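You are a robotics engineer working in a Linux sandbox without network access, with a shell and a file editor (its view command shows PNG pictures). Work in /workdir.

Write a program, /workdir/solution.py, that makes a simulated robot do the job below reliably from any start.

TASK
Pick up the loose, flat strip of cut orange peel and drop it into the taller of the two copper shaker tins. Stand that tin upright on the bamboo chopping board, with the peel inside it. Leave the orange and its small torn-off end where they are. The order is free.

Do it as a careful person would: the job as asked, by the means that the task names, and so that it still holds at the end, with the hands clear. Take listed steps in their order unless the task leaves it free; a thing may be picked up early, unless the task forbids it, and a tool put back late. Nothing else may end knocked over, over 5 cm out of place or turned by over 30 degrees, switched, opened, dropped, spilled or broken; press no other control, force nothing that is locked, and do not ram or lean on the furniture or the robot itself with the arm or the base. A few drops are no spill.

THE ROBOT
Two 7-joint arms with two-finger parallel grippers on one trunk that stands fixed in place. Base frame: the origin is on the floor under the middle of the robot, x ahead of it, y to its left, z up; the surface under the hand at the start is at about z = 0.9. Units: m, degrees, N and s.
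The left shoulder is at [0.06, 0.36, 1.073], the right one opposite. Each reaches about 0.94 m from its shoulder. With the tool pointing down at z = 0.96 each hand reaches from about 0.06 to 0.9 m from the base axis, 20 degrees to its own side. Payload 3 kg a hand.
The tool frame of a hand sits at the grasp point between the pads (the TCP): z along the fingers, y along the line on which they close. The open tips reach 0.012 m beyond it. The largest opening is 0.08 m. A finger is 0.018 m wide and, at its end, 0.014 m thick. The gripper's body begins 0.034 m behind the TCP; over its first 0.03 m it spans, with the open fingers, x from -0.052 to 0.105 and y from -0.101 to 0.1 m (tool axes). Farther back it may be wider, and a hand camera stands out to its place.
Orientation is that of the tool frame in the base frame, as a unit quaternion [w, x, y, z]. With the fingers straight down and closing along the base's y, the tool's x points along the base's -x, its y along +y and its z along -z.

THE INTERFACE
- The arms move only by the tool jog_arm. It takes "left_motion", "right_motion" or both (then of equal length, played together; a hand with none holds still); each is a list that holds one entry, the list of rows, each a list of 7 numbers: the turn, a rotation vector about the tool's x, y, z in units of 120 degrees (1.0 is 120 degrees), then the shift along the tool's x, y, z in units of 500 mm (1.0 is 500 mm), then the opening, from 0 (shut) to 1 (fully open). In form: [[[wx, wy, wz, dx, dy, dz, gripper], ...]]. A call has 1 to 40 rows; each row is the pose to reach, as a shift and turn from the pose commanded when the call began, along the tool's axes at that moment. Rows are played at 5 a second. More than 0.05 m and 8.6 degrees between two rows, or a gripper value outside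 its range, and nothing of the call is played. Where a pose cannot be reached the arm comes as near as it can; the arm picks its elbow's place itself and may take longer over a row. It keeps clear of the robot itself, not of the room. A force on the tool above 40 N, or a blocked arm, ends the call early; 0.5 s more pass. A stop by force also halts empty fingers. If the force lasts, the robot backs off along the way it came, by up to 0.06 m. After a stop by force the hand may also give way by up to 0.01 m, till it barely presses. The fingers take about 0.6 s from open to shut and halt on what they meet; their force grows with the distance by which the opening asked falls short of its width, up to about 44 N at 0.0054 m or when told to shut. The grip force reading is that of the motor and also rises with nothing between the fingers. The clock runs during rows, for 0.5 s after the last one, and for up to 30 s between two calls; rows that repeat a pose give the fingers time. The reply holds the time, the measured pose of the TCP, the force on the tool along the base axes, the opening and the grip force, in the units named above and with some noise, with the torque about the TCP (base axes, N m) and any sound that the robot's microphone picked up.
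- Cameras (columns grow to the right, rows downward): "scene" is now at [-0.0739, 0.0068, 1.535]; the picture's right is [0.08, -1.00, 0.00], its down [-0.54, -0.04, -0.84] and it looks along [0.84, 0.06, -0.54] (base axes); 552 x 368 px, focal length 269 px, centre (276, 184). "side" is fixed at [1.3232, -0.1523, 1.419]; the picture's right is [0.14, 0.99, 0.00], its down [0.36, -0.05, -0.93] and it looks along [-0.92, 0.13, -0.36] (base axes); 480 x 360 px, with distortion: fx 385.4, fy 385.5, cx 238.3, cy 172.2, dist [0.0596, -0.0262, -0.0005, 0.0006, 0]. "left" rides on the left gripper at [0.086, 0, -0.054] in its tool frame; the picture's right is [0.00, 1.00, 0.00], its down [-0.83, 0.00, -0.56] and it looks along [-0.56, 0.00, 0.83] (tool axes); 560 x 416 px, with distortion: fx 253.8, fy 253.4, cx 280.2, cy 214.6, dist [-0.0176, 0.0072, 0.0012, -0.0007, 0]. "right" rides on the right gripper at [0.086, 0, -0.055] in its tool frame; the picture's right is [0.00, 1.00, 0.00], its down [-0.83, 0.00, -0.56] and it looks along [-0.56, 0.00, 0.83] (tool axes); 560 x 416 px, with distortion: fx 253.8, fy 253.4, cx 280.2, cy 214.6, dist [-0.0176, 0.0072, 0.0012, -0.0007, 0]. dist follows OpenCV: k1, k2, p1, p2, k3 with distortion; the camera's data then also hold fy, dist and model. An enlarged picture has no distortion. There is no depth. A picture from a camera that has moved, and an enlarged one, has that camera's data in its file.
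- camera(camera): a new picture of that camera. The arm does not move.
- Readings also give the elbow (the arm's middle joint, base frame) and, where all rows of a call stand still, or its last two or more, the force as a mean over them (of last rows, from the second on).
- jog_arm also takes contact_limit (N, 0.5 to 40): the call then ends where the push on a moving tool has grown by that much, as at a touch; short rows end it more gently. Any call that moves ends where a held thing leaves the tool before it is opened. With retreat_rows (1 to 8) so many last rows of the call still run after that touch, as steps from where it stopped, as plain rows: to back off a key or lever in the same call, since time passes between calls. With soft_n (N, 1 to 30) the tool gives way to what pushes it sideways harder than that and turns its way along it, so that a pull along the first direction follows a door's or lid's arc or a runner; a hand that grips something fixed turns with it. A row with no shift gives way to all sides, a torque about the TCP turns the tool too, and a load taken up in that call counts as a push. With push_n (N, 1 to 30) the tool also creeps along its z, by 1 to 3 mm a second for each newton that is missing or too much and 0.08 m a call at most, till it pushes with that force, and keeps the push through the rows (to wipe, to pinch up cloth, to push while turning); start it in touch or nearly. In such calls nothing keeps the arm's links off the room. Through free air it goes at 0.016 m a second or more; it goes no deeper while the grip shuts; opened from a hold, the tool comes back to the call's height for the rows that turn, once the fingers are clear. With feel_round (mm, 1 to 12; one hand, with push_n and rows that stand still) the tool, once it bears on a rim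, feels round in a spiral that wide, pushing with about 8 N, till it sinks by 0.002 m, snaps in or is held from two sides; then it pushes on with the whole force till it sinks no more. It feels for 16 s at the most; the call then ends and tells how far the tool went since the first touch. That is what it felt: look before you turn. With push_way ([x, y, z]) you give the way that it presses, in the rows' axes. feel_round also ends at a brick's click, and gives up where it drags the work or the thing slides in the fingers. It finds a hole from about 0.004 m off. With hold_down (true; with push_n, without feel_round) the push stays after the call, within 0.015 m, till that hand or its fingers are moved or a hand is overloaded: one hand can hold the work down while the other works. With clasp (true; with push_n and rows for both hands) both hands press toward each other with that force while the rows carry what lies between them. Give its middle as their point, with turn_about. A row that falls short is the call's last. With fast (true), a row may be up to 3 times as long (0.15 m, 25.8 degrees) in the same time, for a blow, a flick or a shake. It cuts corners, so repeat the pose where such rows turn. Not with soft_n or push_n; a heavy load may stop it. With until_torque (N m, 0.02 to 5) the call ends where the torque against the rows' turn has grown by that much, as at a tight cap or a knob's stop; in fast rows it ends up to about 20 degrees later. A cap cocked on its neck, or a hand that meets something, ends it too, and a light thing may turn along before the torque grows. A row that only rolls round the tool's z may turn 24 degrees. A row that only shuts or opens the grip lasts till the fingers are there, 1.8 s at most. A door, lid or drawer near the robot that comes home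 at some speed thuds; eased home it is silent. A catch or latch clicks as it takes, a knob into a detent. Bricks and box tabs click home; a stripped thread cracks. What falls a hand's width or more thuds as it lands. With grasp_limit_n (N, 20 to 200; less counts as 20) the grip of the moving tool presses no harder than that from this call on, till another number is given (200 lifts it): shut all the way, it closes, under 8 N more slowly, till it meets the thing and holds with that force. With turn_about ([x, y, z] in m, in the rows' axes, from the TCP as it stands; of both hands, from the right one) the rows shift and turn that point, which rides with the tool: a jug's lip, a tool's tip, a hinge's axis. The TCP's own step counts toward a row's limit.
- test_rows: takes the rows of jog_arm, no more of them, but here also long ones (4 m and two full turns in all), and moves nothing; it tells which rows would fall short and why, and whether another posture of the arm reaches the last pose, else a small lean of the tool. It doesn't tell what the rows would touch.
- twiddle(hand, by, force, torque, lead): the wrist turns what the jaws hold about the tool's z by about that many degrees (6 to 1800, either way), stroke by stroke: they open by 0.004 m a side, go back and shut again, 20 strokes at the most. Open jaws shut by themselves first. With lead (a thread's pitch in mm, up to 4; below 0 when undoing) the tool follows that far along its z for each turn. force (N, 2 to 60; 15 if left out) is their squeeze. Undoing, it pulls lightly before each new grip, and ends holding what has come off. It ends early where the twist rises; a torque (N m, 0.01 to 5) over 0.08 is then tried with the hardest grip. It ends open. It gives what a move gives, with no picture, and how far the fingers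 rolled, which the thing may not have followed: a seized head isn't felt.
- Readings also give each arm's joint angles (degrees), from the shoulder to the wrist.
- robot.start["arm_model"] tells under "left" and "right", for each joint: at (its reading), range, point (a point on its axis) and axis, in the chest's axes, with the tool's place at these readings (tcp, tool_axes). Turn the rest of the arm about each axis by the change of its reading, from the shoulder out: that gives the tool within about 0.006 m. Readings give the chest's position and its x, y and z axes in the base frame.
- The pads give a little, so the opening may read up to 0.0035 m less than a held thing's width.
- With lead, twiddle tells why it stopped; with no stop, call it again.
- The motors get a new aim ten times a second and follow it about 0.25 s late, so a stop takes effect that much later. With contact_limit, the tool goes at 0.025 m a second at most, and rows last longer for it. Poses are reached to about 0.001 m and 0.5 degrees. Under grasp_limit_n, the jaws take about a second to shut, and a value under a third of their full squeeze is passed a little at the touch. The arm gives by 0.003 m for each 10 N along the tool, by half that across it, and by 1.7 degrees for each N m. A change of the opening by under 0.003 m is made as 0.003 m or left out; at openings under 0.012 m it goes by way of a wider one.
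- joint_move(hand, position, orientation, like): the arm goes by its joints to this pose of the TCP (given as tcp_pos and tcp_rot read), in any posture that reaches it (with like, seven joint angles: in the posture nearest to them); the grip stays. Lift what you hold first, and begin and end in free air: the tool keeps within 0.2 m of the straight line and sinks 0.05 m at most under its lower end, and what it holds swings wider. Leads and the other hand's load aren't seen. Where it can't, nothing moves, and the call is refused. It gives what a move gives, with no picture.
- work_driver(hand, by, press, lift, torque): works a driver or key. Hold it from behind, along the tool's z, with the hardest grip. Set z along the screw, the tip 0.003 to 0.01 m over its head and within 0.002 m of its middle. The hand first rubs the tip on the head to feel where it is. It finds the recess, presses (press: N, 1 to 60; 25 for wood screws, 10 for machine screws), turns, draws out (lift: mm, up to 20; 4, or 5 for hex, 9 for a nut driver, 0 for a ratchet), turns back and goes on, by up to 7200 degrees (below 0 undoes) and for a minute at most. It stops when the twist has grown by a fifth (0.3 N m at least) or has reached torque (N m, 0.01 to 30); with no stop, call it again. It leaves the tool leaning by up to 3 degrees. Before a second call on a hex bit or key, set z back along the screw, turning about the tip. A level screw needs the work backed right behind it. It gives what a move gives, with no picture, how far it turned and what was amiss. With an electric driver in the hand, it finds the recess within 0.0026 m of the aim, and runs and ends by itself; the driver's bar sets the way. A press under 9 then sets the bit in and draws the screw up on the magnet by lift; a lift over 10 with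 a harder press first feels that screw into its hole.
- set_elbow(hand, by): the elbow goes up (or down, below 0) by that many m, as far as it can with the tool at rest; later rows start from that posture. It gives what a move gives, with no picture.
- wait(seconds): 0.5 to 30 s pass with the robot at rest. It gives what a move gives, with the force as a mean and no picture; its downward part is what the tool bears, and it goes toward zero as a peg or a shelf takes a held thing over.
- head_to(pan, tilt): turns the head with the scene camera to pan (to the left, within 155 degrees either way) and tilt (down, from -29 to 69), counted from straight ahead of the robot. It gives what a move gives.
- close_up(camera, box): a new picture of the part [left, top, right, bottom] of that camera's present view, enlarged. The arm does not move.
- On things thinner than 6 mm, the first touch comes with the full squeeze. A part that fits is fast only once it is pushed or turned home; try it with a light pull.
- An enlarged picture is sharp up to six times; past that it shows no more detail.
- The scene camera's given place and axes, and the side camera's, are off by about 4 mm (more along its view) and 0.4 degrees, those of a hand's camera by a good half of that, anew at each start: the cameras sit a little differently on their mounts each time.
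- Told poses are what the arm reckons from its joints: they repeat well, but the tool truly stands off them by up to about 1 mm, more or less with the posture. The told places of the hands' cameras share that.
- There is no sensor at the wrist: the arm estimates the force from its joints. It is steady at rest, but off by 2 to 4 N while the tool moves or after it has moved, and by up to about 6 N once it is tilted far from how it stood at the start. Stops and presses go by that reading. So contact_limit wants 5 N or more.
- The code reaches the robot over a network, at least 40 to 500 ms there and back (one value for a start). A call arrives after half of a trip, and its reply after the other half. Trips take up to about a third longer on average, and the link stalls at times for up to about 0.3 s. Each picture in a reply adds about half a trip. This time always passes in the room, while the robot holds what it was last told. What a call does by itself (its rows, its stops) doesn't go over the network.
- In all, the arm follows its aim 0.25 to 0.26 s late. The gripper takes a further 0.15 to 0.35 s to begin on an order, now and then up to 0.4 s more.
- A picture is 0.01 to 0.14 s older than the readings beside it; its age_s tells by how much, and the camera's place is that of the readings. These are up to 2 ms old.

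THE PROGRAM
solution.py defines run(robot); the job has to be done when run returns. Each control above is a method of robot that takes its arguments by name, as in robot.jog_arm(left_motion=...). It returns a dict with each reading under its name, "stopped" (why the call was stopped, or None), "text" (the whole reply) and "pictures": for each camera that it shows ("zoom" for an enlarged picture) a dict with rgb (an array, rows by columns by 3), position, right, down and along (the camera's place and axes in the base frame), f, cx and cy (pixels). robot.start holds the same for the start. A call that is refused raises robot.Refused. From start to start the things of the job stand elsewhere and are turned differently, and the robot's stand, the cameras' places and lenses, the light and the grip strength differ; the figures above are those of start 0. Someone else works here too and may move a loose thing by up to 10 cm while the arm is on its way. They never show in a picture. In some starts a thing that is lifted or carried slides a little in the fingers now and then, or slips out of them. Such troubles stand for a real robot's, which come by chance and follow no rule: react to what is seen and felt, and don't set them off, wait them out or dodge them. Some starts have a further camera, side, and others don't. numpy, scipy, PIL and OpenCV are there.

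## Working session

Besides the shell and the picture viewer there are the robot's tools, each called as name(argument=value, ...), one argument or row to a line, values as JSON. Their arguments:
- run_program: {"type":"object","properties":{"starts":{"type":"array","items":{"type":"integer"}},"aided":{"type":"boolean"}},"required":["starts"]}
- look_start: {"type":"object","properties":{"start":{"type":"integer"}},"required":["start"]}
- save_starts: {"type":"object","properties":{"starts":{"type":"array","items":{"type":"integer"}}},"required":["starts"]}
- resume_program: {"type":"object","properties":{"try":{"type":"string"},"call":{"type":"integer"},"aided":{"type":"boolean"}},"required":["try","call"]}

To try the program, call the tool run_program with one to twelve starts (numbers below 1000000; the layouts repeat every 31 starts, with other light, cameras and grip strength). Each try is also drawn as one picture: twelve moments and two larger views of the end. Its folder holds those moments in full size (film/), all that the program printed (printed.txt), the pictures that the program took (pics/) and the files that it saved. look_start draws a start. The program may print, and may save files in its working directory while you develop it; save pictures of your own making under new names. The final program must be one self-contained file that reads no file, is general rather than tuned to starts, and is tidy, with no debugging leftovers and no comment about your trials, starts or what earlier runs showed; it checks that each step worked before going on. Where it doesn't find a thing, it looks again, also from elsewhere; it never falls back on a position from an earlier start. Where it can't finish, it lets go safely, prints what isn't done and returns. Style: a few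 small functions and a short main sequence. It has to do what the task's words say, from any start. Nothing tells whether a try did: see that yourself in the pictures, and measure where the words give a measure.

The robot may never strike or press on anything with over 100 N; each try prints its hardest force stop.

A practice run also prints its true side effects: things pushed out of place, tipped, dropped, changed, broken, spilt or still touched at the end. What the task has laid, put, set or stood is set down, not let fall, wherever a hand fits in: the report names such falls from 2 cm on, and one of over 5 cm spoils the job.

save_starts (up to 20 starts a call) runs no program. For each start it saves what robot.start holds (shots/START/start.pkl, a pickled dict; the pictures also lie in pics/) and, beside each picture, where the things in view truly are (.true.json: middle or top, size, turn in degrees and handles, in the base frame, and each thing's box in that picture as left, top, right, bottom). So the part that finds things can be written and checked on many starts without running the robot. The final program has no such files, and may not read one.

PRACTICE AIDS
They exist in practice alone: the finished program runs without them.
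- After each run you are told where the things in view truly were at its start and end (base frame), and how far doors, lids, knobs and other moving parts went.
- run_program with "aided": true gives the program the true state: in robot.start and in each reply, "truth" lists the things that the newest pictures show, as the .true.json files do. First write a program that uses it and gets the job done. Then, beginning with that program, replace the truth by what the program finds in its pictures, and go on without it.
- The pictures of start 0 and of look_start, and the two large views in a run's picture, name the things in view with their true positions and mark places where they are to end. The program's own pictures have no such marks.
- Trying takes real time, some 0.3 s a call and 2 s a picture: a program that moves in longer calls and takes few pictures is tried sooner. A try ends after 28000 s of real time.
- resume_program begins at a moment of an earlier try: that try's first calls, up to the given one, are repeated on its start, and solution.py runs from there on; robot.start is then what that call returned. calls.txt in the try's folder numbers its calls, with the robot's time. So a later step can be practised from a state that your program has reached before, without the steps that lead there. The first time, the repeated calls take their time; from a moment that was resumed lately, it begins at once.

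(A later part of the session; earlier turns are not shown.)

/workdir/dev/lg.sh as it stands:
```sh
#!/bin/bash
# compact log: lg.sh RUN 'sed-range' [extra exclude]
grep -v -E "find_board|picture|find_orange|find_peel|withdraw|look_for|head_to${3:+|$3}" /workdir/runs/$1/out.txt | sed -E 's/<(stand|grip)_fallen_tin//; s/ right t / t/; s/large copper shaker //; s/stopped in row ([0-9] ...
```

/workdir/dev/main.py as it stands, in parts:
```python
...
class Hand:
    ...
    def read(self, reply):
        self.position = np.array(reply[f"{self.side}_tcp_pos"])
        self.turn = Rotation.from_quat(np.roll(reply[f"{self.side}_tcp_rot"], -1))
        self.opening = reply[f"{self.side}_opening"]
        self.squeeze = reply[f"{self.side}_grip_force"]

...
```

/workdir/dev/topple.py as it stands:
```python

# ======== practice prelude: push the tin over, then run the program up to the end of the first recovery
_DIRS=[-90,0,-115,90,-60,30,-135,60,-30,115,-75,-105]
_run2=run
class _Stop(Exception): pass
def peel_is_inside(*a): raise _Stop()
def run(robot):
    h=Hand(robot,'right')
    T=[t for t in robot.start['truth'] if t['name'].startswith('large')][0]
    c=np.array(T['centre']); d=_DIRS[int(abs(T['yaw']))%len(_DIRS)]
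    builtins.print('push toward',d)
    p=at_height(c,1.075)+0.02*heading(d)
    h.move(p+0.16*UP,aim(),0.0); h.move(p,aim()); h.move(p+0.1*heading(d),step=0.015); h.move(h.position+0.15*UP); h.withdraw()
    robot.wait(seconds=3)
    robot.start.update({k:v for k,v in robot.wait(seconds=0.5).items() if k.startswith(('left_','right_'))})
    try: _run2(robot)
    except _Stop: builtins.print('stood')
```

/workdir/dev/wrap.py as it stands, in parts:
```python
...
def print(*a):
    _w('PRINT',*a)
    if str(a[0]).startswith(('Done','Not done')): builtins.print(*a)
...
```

```bash
cd /workdir; W=230 dev/lg.sh 030_start20 1,22p; echo; for s in 32 37 38; do echo == $s old;  W=230 dev/lg.sh 018_start$s 2,9p 'free_spot'; echo == new; W=230 dev/lg.sh 030_start$s 2,8p free_spot; done
```

```text
 find_rim [ 0.471 -0.224 1.076] 0 0.6
 free_spot [ 0.498 -0.003 0.918]
10 grip_tin<stand_tin_on_board t16.1 [0.4708, -0.2664, 1.2103] F [-1.2, 0.8, 0.2] o 0.04 0.0 
 find_rim [ 0.4755 -0.218 1.072 ] 0 0.86
 TRUTH tin [0.473, -0.22, 0.988] -> [0.225, -0.316, 0.115] 96
12 grip_tin<stand_tin_on_board t22.2 [0.4736, -0.2622, 1.0999] F [-0.5, 0.1, 0.1] o 0.04 0.1 heard: thud
 TRUTH tin [0.225, -0.316, 0.115] -> [0.073, -0.21, 0.134] 34
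 find_rim [ 0.5876 -0.237 1.08 ] 0 0.28
 TRUTH tin [0.073, -0.21, 0.134] -> [0.314, -0.589, 0.038] 85
14 let_go<stand_tin_on_board t24.2 [0.4736, -0.2622, 1.0999] F [-0.6, 0.1, 0.1] o 0.03 0.0 
 TRUTH tin [0.314, -0.589, 0.038] -> [0.457, -0.606, 0.038] 85
15 stand_tin_on_board t25.5 [0.4738, -0.2679, 1.1597] F [-0.7, -0.2, 0.4] o 0.03 0.1 
 find_rim [ 0.804 -0.257 1.064] 0 0.27
 find_fallen_tin [ 0.549 -0.602 0.945] -174 0.26
 find_rim [ 0.606 -0.596 1.076] 0 0.27
 find_fallen_tin [ 0.546 -0.599 0.945] -168 0.26
 find_rim [0.48 0.4 1.088] 0 0.31
 find_fallen_tin [ 0.549 -0.602 0.945] -171 0.26
PRINT Not done: the tin is not seen on the board, nor the peel in it (the tall tin was not found).

== 32 old
10 grip_tin<stand_tin_on_board t12.0 [0.4831, -0.1683, 1.2156] F [0.3, 0.9, -0.2] o 0.04 0.1 
 find_rim [ 0.4845 -0.1265 1.072 ] 0 0.91
 TRUTH tin [0.482, -0.128, 0.988] -> [0.495, -0.274, 0.938] 85
 TRUTH gilt rocks glass [0.485, -0.4, 0.946] -> [0.496, -0.406, 0.946] 0
12 grip_tin<stand_tin_on_board t17.7 [0.4835, -0.1704, 1.1055] F [-0.6, 1.0, -0.6] o 0.04 0.0 
 TRUTH tin [0.495, -0.274, 0.938] -> [0.498, -0.274, 0.938] 85
 find_rim [ 0.5908 -0.2128 1.08 ] 0 0.26
 TRUTH tin [0.498, -0.274, 0.938] -> [0.507, -0.273, 0.938] 85
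== new
10 grip_tin<stand_tin_on_board t13.9 [0.4826, -0.1682, 1.21] F [0.3, 0.7, -1.5] o 0.04 0.0 
 find_rim [ 0.4845 -0.1265 1.072 ] 0 0.9
12 grip_tin<stand_tin_on_board t19.6 [0.4831, -0.1701, 1.1001] F [0.5, 1.1, 0.0] o 0.04 0.1 
 find_rim [ 0.4857 -0.1258 1.072 ] 0 0.68
14 grip_tin<stand_tin_on_board t22.7 [0.4813, -0.1703, 1.0498] F [-0.6, 0.7, 0.4] o 0.04 0.1 
15 grip_tin<stand_tin_on_board t24.4 [0.4814, -0.1702, 1.05] F [-0.1, 1.6, 0.7] o 0.0036 41.1 
 TRUTH tin [0.482, -0.129, 0.988] -> [0.481, -0.13, 1.063] 0
== 37 old
10 grip_tin<stand_tin_on_board t13.0 [0.5579, -0.2589, 1.2149] F [1.5, -1.2, 0.5] o 0.04 0.0 
 find_rim [ 0.564 -0.209 1.072] 0 0.85
 TRUTH tin [0.562, -0.21, 0.988] -> [0.499, -0.346, 0.938] 85
12 grip_tin<stand_tin_on_board t18.8 [0.5623, -0.2534, 1.1057] F [0.6, 0.9, 1.7] o 0.04 0.1 
 find_rim [ 0.5307 -0.1845 1.08 ] 0 0.26
14 stand_tin_on_board t20.7 [0.5623, -0.2534, 1.1059] F [0.7, 0.9, 1.7] o 0.03 0.1 
15 stand_tin_on_board t21.9 [0.5625, -0.2588, 1.1666] F [0.5, 0.7, -0.1] o 0.03 0.0 
 find_rim [0.495 0.091 1.076] 0 0.26
== new
10 grip_tin<stand_tin_on_board t14.7 [0.5577, -0.2581, 1.2093] F [0.7, -1.7, 1.3] o 0.04 0.1 
 find_rim [ 0.5625 -0.2105 1.076 ] 0 0.85
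12 grip_tin<stand_tin_on_board t20.5 [0.563, -0.2537, 1.1001] F [1.9, 0.3, 2.3] o 0.04 0.1 
 find_rim [ 0.564 -0.209 1.076] 0 0.76
14 grip_tin<stand_tin_on_board t23.7 [0.564, -0.2518, 1.0499] F [2.0, -0.5, 2.2] o 0.04 0.0 
 TRUTH tin [0.562, -0.21, 0.988] -> [0.564, -0.211, 0.988] 0
15 grip_tin<stand_tin_on_board t25.6 [0.5639, -0.2518, 1.05] F [1.4, 0.3, 2.1] o 0.0041 27.4 
== 38 old
10 grip_tin<stand_tin_on_board t12.8 [0.48, -0.2471, 1.2163] F [-0.9, 0.1, 0.2] o 0.04 0.1 
 find_rim [ 0.4815 -0.2 1.072 ] 0 0.92
 TRUTH tin [0.477, -0.2, 0.988] -> [0.63, -0.21, 0.938] 85
12 grip_tin<stand_tin_on_board t18.7 [0.4806, -0.2442, 1.1055] F [-2.3, 1.2, -0.4] o 0.04 0.1 
 find_rim [ 0.5878 -0.2594 1.08 ] 0 0.28
14 stand_tin_on_board t20.5 [0.4807, -0.2442, 1.1056] F [-2.1, 1.2, -0.4] o 0.0301 0.0 
15 stand_tin_on_board t21.8 [0.4799, -0.2489, 1.1656] F [-2.2, 0.0, -1.4] o 0.0301 0.0 
 find_rim [ 0.804 -0.158 1.07 ] 0 0.29
== new
10 grip_tin<stand_tin_on_board t13.9 [0.4795, -0.2452, 1.21] F [-1.5, 0.9, 0.3] o 0.04 0.1 
 find_rim [ 0.4815 -0.2 1.072 ] 0 0.91
12 grip_tin<stand_tin_on_board t19.8 [0.481, -0.2441, 1.1003] F [-1.8, -0.1, 0.6] o 0.04 0.1 
 find_rim [ 0.4827 -0.1994 1.072 ] 0 0.67
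14 grip_tin<stand_tin_on_board t23.0 [0.4785, -0.2446, 1.0498] F [-2.3, 0.1, -0.3] o 0.04 0.0 
 TRUTH tin [0.477, -0.2, 0.988] -> [0.478, -0.203, 0.988] 0
15 grip_tin<stand_tin_on_board t24.7 [0.4784, -0.2445, 1.0501] F [-2.4, 0.2, 0.2] o 0.0048 32.1 
```

View /workdir/runs/030_start20/film.png

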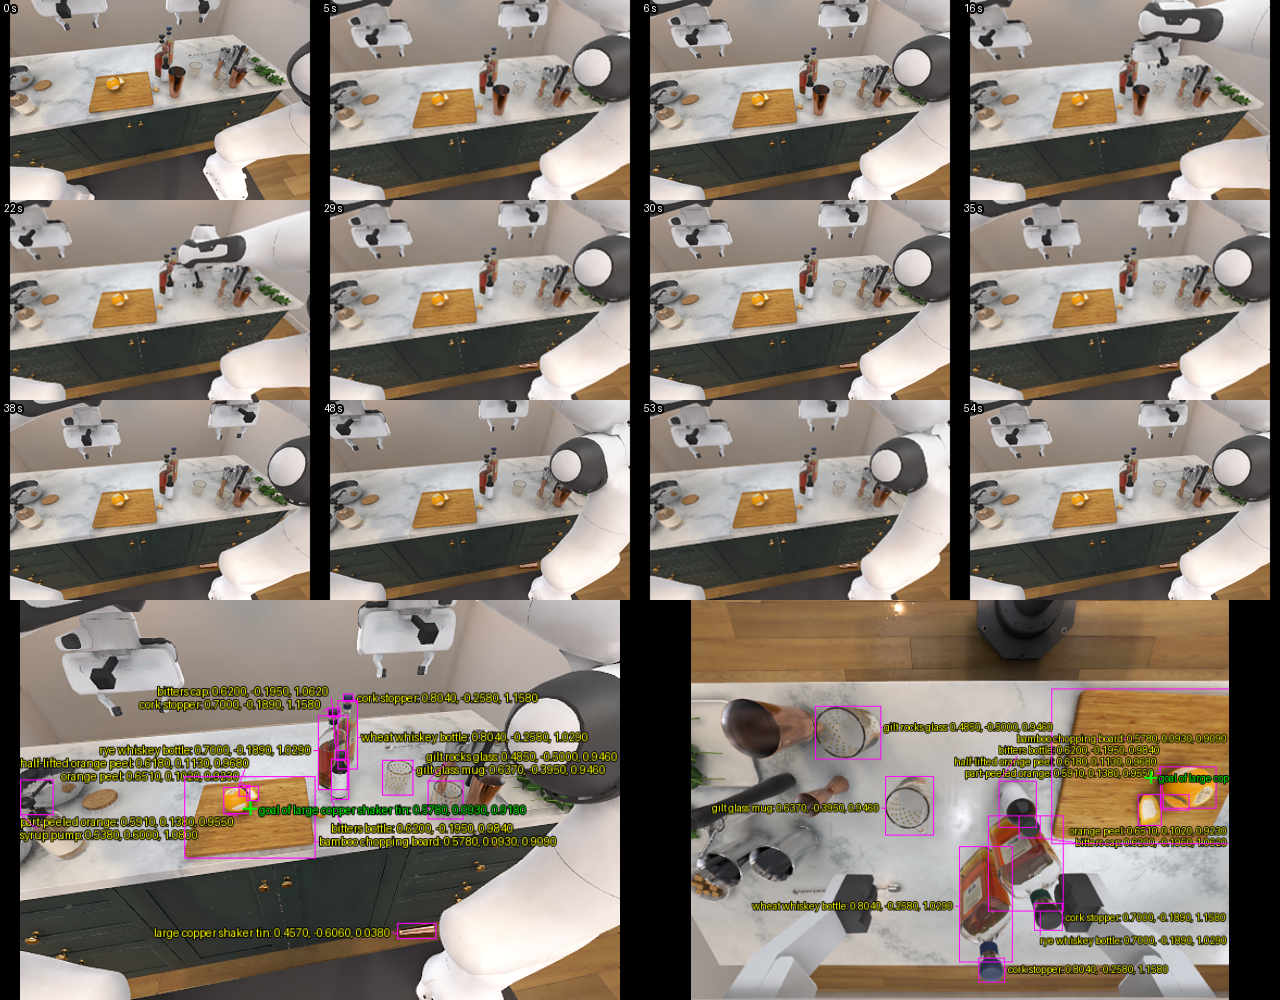

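```bash
cd /workdir; for r in 019_start37 020_start37; do echo == $r; ls runs/$r | tr '\n' ' '; echo; head -c 3500 runs/$r/printed.txt; echo; tail -25 runs/$r/solution.py | cut -c1-220; done; echo; head -20 runs/030_start20/calls.txt | cut -c1-200
```

```text
== 019_start37
calls.txt film film.png pics printed.txt solution.py 
[ 0.558  -0.2589  1.2152]
time_s: 18.7
left_tcp_pos: [0.5397, 0.35, 1.2785]
left_tcp_rot: [-0.101, 0.001, 0.995, -0.002]
left_contact_force: [0.1, -0.4, -0.3]
left_wrist_torque: [0.03, 0.08, -0.03]
left_opening: 0.08
left_grip_force: 0.0
left_joint angles: [4.1, -4.7, -3.0, 91.5, 0.3, 104.8, 1.2]
left_elbow: [0.116, 0.36, 1.395]
right_tcp_pos: [0.5621, -0.2533, 1.1054]
right_tcp_rot: [0.001, 0.001, 0.999, 0.043]
right_contact_force: [0.8, 0.9, 1.3]
right_wrist_torque: [-0.16, -0.05, 0.17]
right_opening: 0.04
right_grip_force: 0.2
right_joint angles: [6.1, -7.8, 4.2, 122.7, 6.0, 64.2, 7.8]
right_elbow: [0.097, -0.3501, 1.3971]
right joints allow a turn about the tool's z of: [110.0, -220.0]
chest position: [0.0001, 0.0, 1.0729]
chest axes: [[1.0, 0.0, 0.0], [0.0, 1.0, 0.0], [0.0, 0.0, 1.0]]
head pan, tilt: [-10.0, 42.0]

def put_peel_in_tin(left, right, board, rim):
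    orange, peel = look_for_fruit(left, board, rim, board_viewpoints(board))
    if peel:
        nearby = at_height(peel.centre, OVER_RIM_Z) + [[0.02, 0, 0], [0.04, -0.05, 0], [0.04, 0.05, 0]]
        orange, peel = look_for_fruit(left, board, rim, nearby)
    if not peel:
        return
    balls = tin_balls(rim) + orange_balls(orange)
    grasp = plan_grasp(left, peel, balls)
    if grasp is None:
        stand_tin_on_board(left, right, board, rim)
    elif pick_peel(left, board, peel, balls, *grasp):
        drop_peel(left, board, rim, (aim() * grasp[1].inv()).apply(peel.centre - grasp[0]))
    if holds_peel(left):
        lay_peel_back(left, *grasp)


# ---------------------------------------------------------------- the job


def run(robot):
    right = Hand(robot, "right"); right.asked=0.04
    print(right.position)
    r=robot.jog_arm(**right.motion(np.array([0.5623, -0.2534, 1.1057]), aim(roll=WALL_LEAN), 0.01), contact_limit=6)
    print(r['text'][:1500])
== 020_start37
calls.txt film film.png pics printed.txt solution.py 
14.9 [ 0.5621 -0.2541  1.1954] [1.0, -1.4, 1.3] [([0.562, -0.21, 0.988], 0)] []
16.5 [ 0.5624 -0.2531  1.1798] [1.2, 1.1, 1.1] [([0.562, -0.21, 0.988], 0)] []
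18.1 [ 0.5622 -0.2532  1.1646] [0.3, 0.9, 1.8] [([0.562, -0.21, 0.988], 0)] []
19.6 [ 0.5623 -0.2532  1.1499] [1.8, -0.7, 2.0] [([0.562, -0.21, 0.988], 0)] []
21.2 [ 0.5623 -0.2538  1.135 ] [0.9, 0.6, 1.5] [([0.536, -0.266, 0.993], 12)] []
22.8 [ 0.5626 -0.2539  1.1201] [1.1, 0.0, 1.6] [([0.499, -0.346, 0.938], 85)] []
24.6 [ 0.5618 -0.2529  1.1052] [0.8, -1.7, 2.2] [([0.499, -0.346, 0.938], 85)] []

    if peel:
        nearby = at_height(peel.centre, OVER_RIM_Z) + [[0.02, 0, 0], [0.04, -0.05, 0], [0.04, 0.05, 0]]
        orange, peel = look_for_fruit(left, board, rim, nearby)
    if not peel:
        return
    balls = tin_balls(rim) + orange_balls(orange)
    grasp = plan_grasp(left, peel, balls)
    if grasp is None:
        stand_tin_on_board(left, right, board, rim)
    elif pick_peel(left, board, peel, balls, *grasp):
        drop_peel(left, board, rim, (aim() * grasp[1].inv()).apply(peel.centre - grasp[0]))
    if holds_peel(left):
        lay_peel_back(left, *grasp)


# ---------------------------------------------------------------- the job


def run(robot):
    right = Hand(robot, "right"); right.asked=0.04
    for z in np.arange(1.195,1.10,-0.015):
        r=robot.jog_arm(**right.motion(np.array([0.5623, -0.2534, z]), aim(roll=WALL_LEAN), 0.01), contact_limit=6)
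        right.read(r)
        t=[t for t in robot.camera(camera='right')['truth'] if t['name'].startswith('large')]
        print(r['time_s'],right.position,r['right_contact_force'],[(x['centre'],x.get('tilt')) for x in t], [l for l in r['text'].split('\n') if 'sound' in l or 'thud' in l])

1 1.2 s head_to
2 3.2 s jog_arm
3 4.6 s jog_arm
4 4.9 s camera
5 5.2 s camera
6 5.6 s camera
7 10.9 s jog_arm
8 11.1 s camera
9 14.3 s jog_arm
10 16.1 s jog_arm
11 16.4 s camera
12 22.2 s jog_arm
13 22.5 s camera
14 24.2 s jog_arm
15 25.5 s jog_arm
16 26.9 s jog_arm
17 28.9 s jog_arm
18 29.1 s camera
19 29.5 s camera
20 29.9 s camera
```

```bash
cd /workdir; python - <<'EOF'
import glob,re,numpy as np
n=0
for f in sorted(glob.glob('runs/0[01]*/out.txt')+glob.glob('runs/030*/out.txt')):
    L=open(f).read().split('\n'); n+=1
    for i,l in enumerate(L):
        m=re.search(r'TRUTH (.*?) \[(.*?)\] -> \[(.*?)\] ?(\S*)',l)
        if not m: continue
        a,b=(np.array(eval(x)) for x in m.group(2,3))
        nxt=next((x for x in L[i+1:] if re.match(r'\d+ ',x)),'')
        tag=' '.join(nxt.split()[1:5])[:60]
        if np.linalg.norm((a-b)[:2])>0.012 and abs(a[2]-b[2])<0.06 and a[2]<1.01 and not re.search('carry|drop|stand_tin_on_board right|fallen',tag.split('<')[0]) and (('large' in m.group(1) and abs(a[2]-0.988)<0.002) or ('large' not in m.group(1) and abs(a[2]-b[2])<0.01)):
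            print(f[5:-8],m.group(1)[:14],a,b,m.group(4),tag)
print(n)
EOF
```

```text
011_start3 large copper s [ 0.542 -0.257  0.988] [ 0.55  -0.211  0.988] 0 
011_start3 large copper s [ 0.55  -0.211  0.988] [ 0.552 -0.195  0.992] 11 
012_start3 large copper s [ 0.542 -0.257  0.988] [ 0.557 -0.158  0.988] 0 [0.557, -0.158, 0.988] 0
016_start16 large copper s [ 0.526 -0.169  0.988] [ 0.538 -0.213  0.988] 0 grip_tin<stand_tin_on_board right t 17.2
017_start22 large copper s [ 0.561 -0.21   0.988] [ 0.593 -0.245  0.988] 0 grip_tin<stand_tin_on_board right t 18.3
017_start25 large copper s [ 0.49  -0.211  0.988] [ 0.521 -0.258  0.988] 0 grip_tin<stand_tin_on_board right t 18.6
018_start32 large copper s [ 0.482 -0.128  0.988] [ 0.495 -0.274  0.938] 85 grip_tin<stand_tin_on_board right t 17.7
018_start32 gilt rocks gla [ 0.485 -0.4    0.946] [ 0.496 -0.406  0.946] 0 grip_tin<stand_tin_on_board right t 17.7
018_start37 large copper s [ 0.562 -0.21   0.988] [ 0.499 -0.346  0.938] 85 grip_tin<stand_tin_on_board right t 18.8
018_start38 large copper s [ 0.477 -0.2    0.988] [ 0.63  -0.21   0.938] 85 grip_tin<stand_tin_on_board right t 18.7
50
```

run_program(
  starts=[20],
  aided=true,
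)

```text
start 20: the program ran to its end; ended at 105 s after 59 calls; force stops 0; side effects: none; picture: runs/031_start20/film.png
truly, at the start (base frame, m): orange peel middle [0.651, 0.102, 0.923]; large copper shaker tin middle [0.473, -0.22, 0.988], turned -122.0 degrees; chopping board top [0.578, 0.093, 0.918], turned 88.0 degrees; cork stopper middle [0.7, -0.189, 1.158], turned 129.0 degrees; bitters cap middle [0.62, -0.195, 1.062], turned 112.0 degrees; cork stopper middle [0.804, -0.258, 1.158], turned 142.0 degrees; bitters bottle middle [0.62, -0.195, 0.984], turned 112.0 degrees; rye whiskey bottle middle [0.7, -0.189, 1.029], turned 129.0 degrees; half-lifted orange peel middle [0.618, 0.113, 0.968], turned 90.0 degrees; part-peeled orange middle [0.591, 0.138, 0.955], turned 90.0 degrees; torn orange end middle [0.532, -0.117, 0.917], turned 90.0 degrees; gilt glass mug middle [0.637, -0.394, 0.946], turned 18.0 degrees; bamboo chopping board middle [0.578, 0.093, 0.909], turned 88.0 degrees
truly, at the end (base frame, m): orange peel middle [0.497, -0.002, 0.936]; large copper shaker tin middle [0.494, -0.006, 1.007], turned -121.0 degrees; chopping board top [0.578, 0.093, 0.918], turned 88.0 degrees; cork stopper middle [0.7, -0.189, 1.158], turned 129.0 degrees; bitters cap middle [0.62, -0.195, 1.062], turned 112.0 degrees; cork stopper middle [0.804, -0.258, 1.158], turned 142.0 degrees; part-peeled orange middle [0.591, 0.138, 0.955], turned 90.0 degrees; half-lifted orange peel middle [0.618, 0.113, 0.968], turned 90.0 degrees; syrup pump middle [0.538, 0.6, 1.08], slid to -0.0 (shut 0.0, open 0.013); bitters bottle middle [0.62, -0.195, 0.984], turned 112.0 degrees; rye whiskey bottle middle [0.7, -0.189, 1.029], turned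 129.0 degrees; bamboo chopping board middle [0.578, 0.093, 0.909], turned 88.0 degrees; gilt glass mug middle [0.637, -0.394, 0.946], turned 18.0 degrees; wheat whiskey bottle middle [0.804, -0.258, 1.029], turned 142.0 degrees; gilt rocks glass middle [0.485, -0.5, 0.946], turned 110.0 degrees
truly, parts that move: syrup pump slides from 0 (shut) to 13 (open) mm: -0 at the start, -0 to -0 on the way, -0 at the end
Done: the tall tin stands on the board with the peel inside it.
```

```bash
cd /workdir; for s in 030_start40 030_start43 031_start20; do echo == $s; W=150 dev/lg.sh $s 6,60p 'free_spot|test_rows|find_rim|plan_grasp|pick_peel|orange peel' ; done; cat dev/main.py dev/wrap.py dev/topple.py > solution.py
```

```text
== 030_start40
 TRUTH tin [0.53, -0.219, 0.988] -> [0.53, -0.22, 1.06] 1
16 stand_tin_on_board t26.2 [0.5294, -0.2617, 1.124] F [0.9, 1.0, -4.9] o 0.0046 33.1 
 TRUTH tin [0.53, -0.22, 1.06] -> [0.555, 0.039, 1.062] 0
17 stand_tin_on_board t30.8 [0.5555, -0.0027, 1.125] F [-0.1, -1.1, -2.6] o 0.0046 33.3 
 TRUTH tin [0.555, 0.039, 1.062] -> [0.555, 0.039, 1.007] 0
18 let_go<stand_tin_on_board t37.0 [0.5545, -0.0026, 1.0702] F [1.0, -1.0, -0.6] o 0.0046 32.8 STOP28 change
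19 let_go<stand_tin_on_board t38.4 [0.5545, -0.003, 1.0702] F [1.1, -1.2, -1.6] o 0.0046 32.9 STOP4 changed
20 let_go<stand_tin_on_board t40.0 [0.5545, -0.003, 1.0702] F [1.2, -1.1, 0.2] o 0.0306 0.0 
21 stand_tin_on_board t41.2 [0.555, -0.0079, 1.1297] F [1.7, -0.4, -1.6] o 0.0306 0.1 
27 peel_is_inside left t 51.1 [0.6077, 0.0396, 1.1847] F [0.5, 1.0, 1.4] o 0.08 0.0 
PRINT inside 0.0 0.097103305
46 drop_peel<put_peel_in_tin left t 76.3 [0.55, 0.0424, 1.1397] F [2.4, 1.5, -0.8] o 0.0181 0.8 
48 drop_peel<put_peel_in_tin left t 79.2 [0.5571, 0.0407, 1.0936] F [0.2, -0.9, 0.8] o 0.0181 1.4 
50 drop_peel<put_peel_in_tin left t 81.0 [0.557, 0.0408, 1.0937] F [0.2, -0.9, 0.9] o 0.0451 0.0 
57 peel_is_inside left t 91.4 [0.6166, 0.0334, 1.1833] F [1.4, -0.8, 0.4] o 0.08 0.0 
PRINT inside 1.0 0.95806146
PRINT Done: the tall tin stands on the board with the peel inside it.
== 030_start43
 TRUTH tin [0.504, -0.159, 0.988] -> [0.504, -0.161, 1.064] 0
16 stand_tin_on_board t29.4 [0.5041, -0.2022, 1.1255] F [0.3, 0.4, -0.6] o 0.0048 33.1 
 TRUTH tin [0.504, -0.161, 1.064] -> [0.503, 0.039, 1.064] 0
17 stand_tin_on_board t33.3 [0.5036, -0.0025, 1.1256] F [0.1, 0.0, -1.2] o 0.0048 33.2 
 TRUTH tin [0.503, 0.039, 1.064] -> [0.503, 0.039, 1.007] 0
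18 let_go<stand_tin_on_board t39.7 [0.5032, -0.0027, 1.0685] F [1.4, 0.7, -0.3] o 0.0048 32.7 STOP28 change
19 let_go<stand_tin_on_board t41.3 [0.5031, -0.0028, 1.0686] F [1.3, 1.2, 0.3] o 0.0048 33.0 STOP4 changed
20 let_go<stand_tin_on_board t43.1 [0.5031, -0.0028, 1.0686] F [1.5, 1.0, 2.1] o 0.0299 0.2 
21 stand_tin_on_board t44.5 [0.5037, -0.0085, 1.1284] F [0.2, 1.4, -0.8] o 0.0299 0.1 
28 peel_is_inside left t 57.2 [0.5618, 0.0425, 1.1854] F [1.6, 1.0, 0.6] o 0.0799 0.1 
PRINT inside 0.0 0.09902561
46 drop_peel<put_peel_in_tin left t 85.4 [0.5064, 0.0454, 1.1394] F [0.6, 0.3, 1.0] o 0.0184 1.5 
48 drop_peel<put_peel_in_tin left t 88.7 [0.5066, 0.0395, 1.0945] F [0.8, 0.9, 0.3] o 0.0184 1.2 
50 drop_peel<put_peel_in_tin left t 91.0 [0.5069, 0.0396, 1.0938] F [2.0, 1.1, 1.1] o 0.0452 0.1 
57 peel_is_inside left t 103.4 [0.5635, 0.0429, 1.1834] F [0.5, 0.7, 0.1] o 0.0799 0.1 
PRINT inside 1.0 0.964867
PRINT Done: the tall tin stands on the board with the peel inside it.
== 031_start20
16 stand_tin_on_board t29.2 [0.4725, -0.2622, 1.1248] F [-0.2, -0.5, -2.7] o 0.0046 43.5 
 TRUTH tin [0.473, -0.221, 1.062] -> [0.496, -0.005, 1.062] 2
17 stand_tin_on_board t33.4 [0.4973, -0.0457, 1.1252] F [-0.6, -0.4, -2.3] o 0.0044 44.1 
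 TRUTH tin [0.496, -0.005, 1.062] -> [0.497, -0.005, 1.007] 2
18 let_go<stand_tin_on_board t39.8 [0.4981, -0.0459, 1.0699] F [-0.2, -0.3, -1.6] o 0.0046 43.7 STOP28 change
19 let_go<stand_tin_on_board t41.4 [0.4973, -0.0464, 1.07] F [-0.8, 0.0, -2.0] o 0.0046 44.0 STOP4 changed
 TRUTH tin [0.496, -0.005, 1.007] -> [0.494, -0.006, 1.007] 0
20 let_go<stand_tin_on_board t43.1 [0.4974, -0.0464, 1.0701] F [-0.8, 0.6, 0.2] o 0.0305 0.1 
21 stand_tin_on_board t44.5 [0.4978, -0.0511, 1.13] F [-0.6, 0.3, 0.5] o 0.0305 0.1 
27 peel_is_inside left t 55.4 [0.5577, -0.0115, 1.1852] F [0.1, 0.5, 0.1] o 0.08 0.0 
PRINT inside 0.0 0.109557636
45 drop_peel<put_peel_in_tin left t 83.2 [0.5003, -0.0108, 1.1395] F [0.0, 0.6, -0.9] o 0.0167 1.5 
47 drop_peel<put_peel_in_tin left t 86.4 [0.4972, -0.0063, 1.094] F [0.4, 0.5, -1.2] o 0.0167 1.9 
49 drop_peel<put_peel_in_tin left t 88.5 [0.497, -0.0062, 1.0942] F [0.5, -0.3, -0.6] o 0.0448 0.0 
56 peel_is_inside left t 100.7 [0.5565, -0.0112, 1.1832] F [-0.3, 0.4, -1.6] o 0.0797 0.0 
PRINT inside 0.926071741032371 0.9467933
PRINT Done: the tall tin stands on the board with the peel inside it.
```

run_program(
  starts=[2,3,6,7,8,9,10,11],
  aided=true,
)

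```text
start 2: the program ran to its end; ended at 115 s after 48 calls; force stops 0; side effects: none; picture: runs/032_start2/film.png
truly, at the start (base frame, m): orange peel middle [0.701, 0.102, 0.923]; large copper shaker tin middle [0.526, -0.247, 0.988], turned -31.0 degrees; chopping board top [0.628, 0.093, 0.918], turned 88.0 degrees; cork stopper middle [0.75, -0.189, 1.158], turned 129.0 degrees; bitters cap middle [0.67, -0.195, 1.062], turned 112.0 degrees; cork stopper middle [0.854, -0.258, 1.158], turned 142.0 degrees; bitters bottle middle [0.67, -0.195, 0.984], turned 112.0 degrees; half-lifted orange peel middle [0.668, 0.113, 0.968], turned 90.0 degrees; part-peeled orange middle [0.641, 0.138, 0.955], turned 90.0 degrees; rye whiskey bottle middle [0.75, -0.189, 1.029], turned 129.0 degrees
truly, at the end (base frame, m): orange peel middle [0.701, 0.102, 0.923]; large copper shaker tin middle [0.547, -0.007, 1.007], turned -83.0 degrees; chopping board top [0.628, 0.093, 0.918], turned 88.0 degrees; cork stopper middle [0.75, -0.189, 1.158], turned 129.0 degrees; bitters cap middle [0.673, -0.201, 1.062], turned 115.0 degrees; part-peeled orange middle [0.641, 0.138, 0.955], turned 90.0 degrees; half-lifted orange peel middle [0.668, 0.113, 0.968], turned 90.0 degrees; cork stopper middle [0.854, -0.258, 1.158], turned 142.0 degrees; syrup pump middle [0.588, 0.6, 1.08], slid to -0.0 (shut 0.0, open 0.013); bitters bottle middle [0.673, -0.201, 0.984], turned 115.0 degrees; bamboo chopping board middle [0.628, 0.093, 0.909], turned 88.0 degrees; rye whiskey bottle middle [0.75, -0.189, 1.029], turned 129.0 degrees; gilt glass mug middle [0.687, -0.394, 0.946], turned 18.0 degrees; gilt rocks glass middle [0.535, -0.5, 0.946], turned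 110.0 degrees
truly, parts that move: syrup pump slides from 0 (shut) to 13 (open) mm: -0 at the start, -0 to -0 on the way, -0 at the end
push toward 60
stood

start 3: the program ran to its end; ended at 164 s after 76 calls; force stops 0; side effects: none; picture: runs/032_start3/film.png
truly, at the start (base frame, m): orange peel middle [0.701, 0.151, 0.923]; large copper shaker tin middle [0.542, -0.257, 0.988], turned 82.0 degrees; chopping board top [0.628, 0.142, 0.918], turned 88.0 degrees; cork stopper middle [0.75, -0.139, 1.158], turned 129.0 degrees; bitters cap middle [0.67, -0.146, 1.062], turned 112.0 degrees; half-lifted orange peel middle [0.668, 0.163, 0.968], turned 90.0 degrees; part-peeled orange middle [0.641, 0.187, 0.955], turned 90.0 degrees; cork stopper middle [0.854, -0.209, 1.158], turned 142.0 degrees; bitters bottle middle [0.67, -0.146, 0.984], turned 112.0 degrees; gilt rocks glass middle [0.535, -0.45, 0.946], turned 110.0 degrees; bamboo chopping board middle [0.628, 0.142, 0.909], turned 88.0 degrees; gilt glass mug middle [0.686, -0.344, 0.946], turned 18.0 degrees; rye whiskey bottle middle [0.75, -0.139, 1.029], turned 129.0 degrees; tall copper jigger middle [0.65, -0.515, 0.961], turned 90.0 degrees; small copper shaker tin middle [0.525, -0.565, 0.964], turned 90.0 degrees
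truly, at the end (base frame, m): orange peel middle [0.701, 0.151, 0.923]; large copper shaker tin middle [0.551, 0.05, 1.007], turned 106.0 degrees; chopping board top [0.628, 0.142, 0.918], turned 88.0 degrees; cork stopper middle [0.75, -0.139, 1.158], turned 129.0 degrees; bitters cap middle [0.67, -0.146, 1.062], turned 112.0 degrees; part-peeled orange middle [0.641, 0.187, 0.955], turned 90.0 degrees; half-lifted orange peel middle [0.668, 0.163, 0.968], turned 90.0 degrees; cork stopper middle [0.854, -0.209, 1.158], turned 142.0 degrees; bamboo chopping board middle [0.628, 0.142, 0.909], turned 88.0 degrees; bitters bottle middle [0.67, -0.146, 0.984], turned 112.0 degrees; gilt rocks glass middle [0.535, -0.451, 0.946], turned 110.0 degrees; gilt glass mug middle [0.685, -0.341, 0.946], turned 20.0 degrees; syrup pump middle [0.588, 0.65, 1.08], slid to -0.0 (shut 0.0, open 0.013); rye whiskey bottle middle [0.75, -0.139, 1.029], turned 129.0 degrees; tall copper jigger middle [0.65, -0.515, 0.961], turned 90.0 degrees
truly, parts that move: syrup pump slides from 0 (shut) to 13 (open) mm: -0 at the start, -0 to -0 on the way, -0 at the end
push toward -75
stood

start 6: the program ran to its end; ended at 39 s after 25 calls; force stops 0; side effects: tin large tipped; picture: runs/032_start6/film.png
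truly, at the start (base frame, m): orange peel middle [0.701, 0.102, 0.923]; large copper shaker tin middle [0.562, -0.21, 0.988], turned -95.0 degrees; chopping board top [0.628, 0.093, 0.918], turned 88.0 degrees; cork stopper middle [0.75, -0.189, 1.158], turned 129.0 degrees; bitters cap middle [0.67, -0.195, 1.062], turned 112.0 degrees; part-peeled orange middle [0.641, 0.138, 0.955], turned 90.0 degrees; half-lifted orange peel middle [0.668, 0.113, 0.968], turned 90.0 degrees; cork stopper middle [0.854, -0.258, 1.158], turned 142.0 degrees; bamboo chopping board middle [0.628, 0.093, 0.909], turned 88.0 degrees; syrup pump middle [0.588, 0.6, 1.08], slid to -0.0 (shut 0.0, open 0.013); bitters bottle middle [0.67, -0.195, 0.984], turned 112.0 degrees
truly, at the end (base frame, m): orange peel middle [0.701, 0.102, 0.923]; large copper shaker tin middle [0.494, -0.49, 0.037], turned -33.0 degrees; chopping board top [0.628, 0.093, 0.918], turned 88.0 degrees; cork stopper middle [0.75, -0.189, 1.158], turned 129.0 degrees; bitters cap middle [0.67, -0.195, 1.062], turned 112.0 degrees; part-peeled orange middle [0.641, 0.138, 0.955], turned 90.0 degrees; half-lifted orange peel middle [0.668, 0.113, 0.968], turned 90.0 degrees; cork stopper middle [0.854, -0.258, 1.158], turned 142.0 degrees; syrup pump middle [0.588, 0.6, 1.08], slid to -0.0 (shut 0.0, open 0.013); bitters bottle middle [0.67, -0.195, 0.984], turned 112.0 degrees; bamboo chopping board middle [0.628, 0.093, 0.909], turned 88.0 degrees; rye whiskey bottle middle [0.75, -0.189, 1.029], turned 129.0 degrees; gilt glass mug middle [0.687, -0.394, 0.946], turned 18.0 degrees; gilt rocks glass middle [0.535, -0.5, 0.946], turned 110.0 degrees
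truly, parts that move: syrup pump slides from 0 (shut) to 13 (open) mm: -0 at the start, -0 to -0 on the way, -0 at the end
push toward -105
Not done: the tin is not seen on the board, nor the peel in it (the tall tin was not found).

start 7: the program ran to its end; ended at 684 s after 260 calls; force stops 0; side effects: tin large tipped; picture: runs/032_start7/film.png
truly, at the start (base frame, m): orange peel middle [0.651, 0.201, 0.923]; large copper shaker tin middle [0.477, -0.2, 0.988], turned -166.0 degrees; chopping board top [0.578, 0.192, 0.918], turned 88.0 degrees; cork stopper middle [0.7, -0.089, 1.158], turned 129.0 degrees; bitters cap middle [0.62, -0.096, 1.062], turned 112.0 degrees; cork stopper middle [0.804, -0.159, 1.158], turned 142.0 degrees; bitters bottle middle [0.62, -0.096, 0.984], turned 112.0 degrees; half-lifted orange peel middle [0.618, 0.213, 0.968], turned 90.0 degrees; rye whiskey bottle middle [0.7, -0.089, 1.029], turned 129.0 degrees; part-peeled orange middle [0.591, 0.237, 0.955], turned 90.0 degrees
truly, at the end (base frame, m): orange peel middle [0.651, 0.201, 0.923]; large copper shaker tin middle [0.492, -0.284, 0.938], turned -167.0 degrees; chopping board top [0.578, 0.192, 0.918], turned 88.0 degrees; cork stopper middle [0.7, -0.089, 1.158], turned 129.0 degrees; half-lifted orange peel middle [0.618, 0.213, 0.968], turned 90.0 degrees; part-peeled orange middle [0.591, 0.237, 0.955], turned 90.0 degrees; bitters cap middle [0.62, -0.096, 1.062], turned 112.0 degrees; cork stopper middle [0.804, -0.159, 1.158], turned 142.0 degrees; bamboo chopping board middle [0.578, 0.192, 0.909], turned 88.0 degrees; tall copper jigger middle [0.6, -0.465, 0.961], turned 90.0 degrees; gilt glass mug middle [0.645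, -0.293, 0.946], turned 19.0 degrees; gilt rocks glass middle [0.484, -0.43, 0.946], turned 107.0 degrees; small copper shaker tin middle [0.475, -0.515, 0.964], turned 90.0 degrees; bitters bottle middle [0.62, -0.096, 0.984], turned 112.0 degrees; rye whiskey bottle middle [0.7, -0.089, 1.029], turned 129.0 degrees; black muddler middle [0.59, -0.575, 1.004], turned 90.0 degrees
truly, parts that move: syrup pump slides from 0 (shut) to 13 (open) mm: -0 at the start, -0 to -0 on the way, -0 at the end; top bar-end unit drawer slides from 0 (shut) to 475 (open) mm: 0 at the start, 0 to 0 on the way, 0 at the end
push toward -75
Not done: the tin is not seen on the board, nor the peel in it (the tries are used up).

start 8: the program ran to its end; ended at 108 s after 48 calls; force stops 0; side effects: none; picture: runs/032_start8/film.png
truly, at the start (base frame, m): orange peel middle [0.701, 0.152, 0.923]; large copper shaker tin middle [0.561, -0.21, 0.988], turned -120.0 degrees; chopping board top [0.628, 0.143, 0.918], turned 88.0 degrees; cork stopper middle [0.75, -0.139, 1.158], turned 129.0 degrees; bitters cap middle [0.67, -0.145, 1.062], turned 112.0 degrees; part-peeled orange middle [0.641, 0.188, 0.955], turned 90.0 degrees; half-lifted orange peel middle [0.668, 0.163, 0.968], turned 90.0 degrees; cork stopper middle [0.854, -0.208, 1.158], turned 142.0 degrees; bamboo chopping board middle [0.628, 0.143, 0.909], turned 88.0 degrees; bitters bottle middle [0.67, -0.145, 0.984], turned 112.0 degrees
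truly, at the end (base frame, m): orange peel middle [0.701, 0.152, 0.923]; large copper shaker tin middle [0.55, 0.048, 1.007], turned -48.0 degrees; chopping board top [0.628, 0.143, 0.918], turned 88.0 degrees; cork stopper middle [0.75, -0.139, 1.158], turned 129.0 degrees; bitters cap middle [0.67, -0.145, 1.062], turned 112.0 degrees; part-peeled orange middle [0.641, 0.188, 0.955], turned 90.0 degrees; half-lifted orange peel middle [0.668, 0.163, 0.968], turned 90.0 degrees; cork stopper middle [0.854, -0.208, 1.158], turned 142.0 degrees; bamboo chopping board middle [0.628, 0.143, 0.909], turned 88.0 degrees; bitters bottle middle [0.67, -0.145, 0.984], turned 112.0 degrees; gilt rocks glass middle [0.535, -0.45, 0.946], turned 110.0 degrees; gilt glass mug middle [0.687, -0.344, 0.946], turned 18.0 degrees; syrup pump middle [0.588, 0.65, 1.08], slid to -0.0 (shut 0.0, open 0.013); rye whiskey bottle middle [0.75, -0.139, 1.029], turned 129.0 degrees; tall copper jigger middle [0.65, -0.515, 0.961], turned 90.0 degrees
truly, parts that move: syrup pump slides from 0 (shut) to 13 (open) mm: -0 at the start, -0 to -0 on the way, -0 at the end
push toward -90
stood

start 9: the program ran to its end; ended at 123 s after 48 calls; force stops 0; side effects: none; picture: runs/032_start9/film.png
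truly, at the start (base frame, m): orange peel middle [0.701, 0.151, 0.923]; large copper shaker tin middle [0.529, -0.212, 0.988], turned 85.0 degrees; chopping board top [0.628, 0.142, 0.918], turned 88.0 degrees; cork stopper middle [0.75, -0.139, 1.158], turned 129.0 degrees; bitters cap middle [0.67, -0.146, 1.062], turned 112.0 degrees; cork stopper middle [0.854, -0.209, 1.158], turned 142.0 degrees; bitters bottle middle [0.67, -0.146, 0.984], turned 112.0 degrees; half-lifted orange peel middle [0.668, 0.163, 0.968], turned 90.0 degrees; part-peeled orange middle [0.641, 0.187, 0.955], turned 90.0 degrees; rye whiskey bottle middle [0.75, -0.139, 1.029], turned 129.0 degrees; gilt glass mug middle [0.686, -0.344, 0.946], turned 18.0 degrees; bamboo chopping board middle [0.628, 0.142, 0.909], turned 88.0 degrees; torn orange end middle [0.582, -0.067, 0.917], turned 90.0 degrees; gilt rocks glass middle [0.535, -0.45, 0.946], turned 110.0 degrees; wheat whiskey bottle middle [0.854, -0.209, 1.029], turned 142.0 degrees
truly, at the end (base frame, m): orange peel middle [0.701, 0.151, 0.923]; large copper shaker tin middle [0.55, 0.053, 1.007], turned 105.0 degrees; chopping board top [0.628, 0.142, 0.918], turned 88.0 degrees; cork stopper middle [0.75, -0.139, 1.158], turned 129.0 degrees; bitters cap middle [0.67, -0.146, 1.062], turned 112.0 degrees; part-peeled orange middle [0.641, 0.187, 0.955], turned 90.0 degrees; half-lifted orange peel middle [0.668, 0.163, 0.968], turned 90.0 degrees; cork stopper middle [0.854, -0.209, 1.158], turned 142.0 degrees; bamboo chopping board middle [0.628, 0.142, 0.909], turned 88.0 degrees; bitters bottle middle [0.67, -0.146, 0.984], turned 112.0 degrees; gilt rocks glass middle [0.535, -0.45, 0.946], turned 110.0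 degrees; gilt glass mug middle [0.686, -0.344, 0.946], turned 18.0 degrees; syrup pump middle [0.588, 0.65, 1.08], slid to -0.0 (shut 0.0, open 0.013); rye whiskey bottle middle [0.75, -0.139, 1.029], turned 129.0 degrees; tall copper jigger middle [0.65, -0.515, 0.961], turned 90.0 degrees
truly, parts that move: syrup pump slides from 0 (shut) to 13 (open) mm: -0 at the start, -0 to -0 on the way, -0 at the end
push toward 0
stood

start 10: the program ran to its end; ended at 109 s after 49 calls; force stops 0; side effects: none; picture: runs/032_start10/film.png
truly, at the start (base frame, m): orange peel middle [0.701, 0.201, 0.923]; large copper shaker tin middle [0.524, -0.142, 0.988], turned 116.0 degrees; chopping board top [0.628, 0.192, 0.918], turned 88.0 degrees; cork stopper middle [0.75, -0.089, 1.158], turned 129.0 degrees; bitters cap middle [0.67, -0.096, 1.062], turned 112.0 degrees; half-lifted orange peel middle [0.668, 0.213, 0.968], turned 90.0 degrees; part-peeled orange middle [0.641, 0.237, 0.955], turned 90.0 degrees; bamboo chopping board middle [0.628, 0.192, 0.909], turned 88.0 degrees; cork stopper middle [0.854, -0.159, 1.158], turned 142.0 degrees
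truly, at the end (base frame, m): orange peel middle [0.701, 0.201, 0.923]; large copper shaker tin middle [0.554, 0.095, 1.007], turned 80.0 degrees; chopping board top [0.628, 0.192, 0.918], turned 88.0 degrees; part-peeled orange middle [0.641, 0.237, 0.955], turned 90.0 degrees; half-lifted orange peel middle [0.668, 0.213, 0.968], turned 90.0 degrees; cork stopper middle [0.75, -0.089, 1.158], turned 129.0 degrees; bitters cap middle [0.671, -0.091, 1.062], turned 114.0 degrees; bamboo chopping board middle [0.628, 0.192, 0.909], turned 88.0 degrees; cork stopper middle [0.854, -0.159, 1.158], turned 142.0 degrees; gilt rocks glass middle [0.535, -0.4, 0.946], turned 110.0 degrees; tall copper jigger middle [0.65, -0.465, 0.961], turned 90.0 degrees; small copper shaker tin middle [0.525, -0.515, 0.964], turned 90.0 degrees; gilt glass mug middle [0.687, -0.295, 0.946], turned 18.0 degrees; bitters bottle middle [0.671, -0.091, 0.984], turned 114.0 degrees
truly, parts that move: syrup pump slides from 0 (shut) to 13 (open) mm: -0 at the start, -0 to -0 on the way, -0 at the end
push toward -30
stood

start 11: the program ran to its end; ended at 39 s after 25 calls; force stops 0; side effects: tin large tipped; picture: runs/032_start11/film.png
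truly, at the start (base frame, m): orange peel middle [0.651, 0.101, 0.923]; large copper shaker tin middle [0.505, -0.219, 0.988], turned -130.0 degrees; chopping board top [0.578, 0.092, 0.918], turned 88.0 degrees; cork stopper middle [0.7, -0.189, 1.158], turned 129.0 degrees; bitters cap middle [0.62, -0.196, 1.062], turned 112.0 degrees; cork stopper middle [0.804, -0.259, 1.158], turned 142.0 degrees; bitters bottle middle [0.62, -0.196, 0.984], turned 112.0 degrees; rye whiskey bottle middle [0.7, -0.189, 1.029], turned 129.0 degrees
truly, at the end (base frame, m): orange peel middle [0.651, 0.101, 0.923]; large copper shaker tin middle [0.446, -0.511, 0.037], turned 20.0 degrees; chopping board top [0.578, 0.092, 0.918], turned 88.0 degrees; cork stopper middle [0.7, -0.189, 1.158], turned 129.0 degrees; bitters cap middle [0.62, -0.196, 1.062], turned 112.0 degrees; cork stopper middle [0.804, -0.259, 1.158], turned 142.0 degrees; part-peeled orange middle [0.591, 0.137, 0.955], turned 90.0 degrees; half-lifted orange peel middle [0.618, 0.113, 0.968], turned 90.0 degrees; syrup pump middle [0.538, 0.6, 1.08], slid to -0.0 (shut 0.0, open 0.013); bitters bottle middle [0.62, -0.196, 0.984], turned 112.0 degrees; rye whiskey bottle middle [0.7, -0.189, 1.029], turned 129.0 degrees; bamboo chopping board middle [0.578, 0.092, 0.909], turned 88.0 degrees; gilt glass mug middle [0.637, -0.395, 0.946], turned 19.0 degrees; wheat whiskey bottle middle [0.804, -0.259, 1.029], turned 142.0 degrees; gilt rocks glass middle [0.485, -0.5, 0.946], turned 110.0 degrees
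truly, parts that move: syrup pump slides from 0 (shut) to 13 (open) mm: -0 at the start, -0 to -0 on the way, -0 at the end
push toward -75
Not done: the tin is not seen on the board, nor the peel in it (the tall tin was not found).
```

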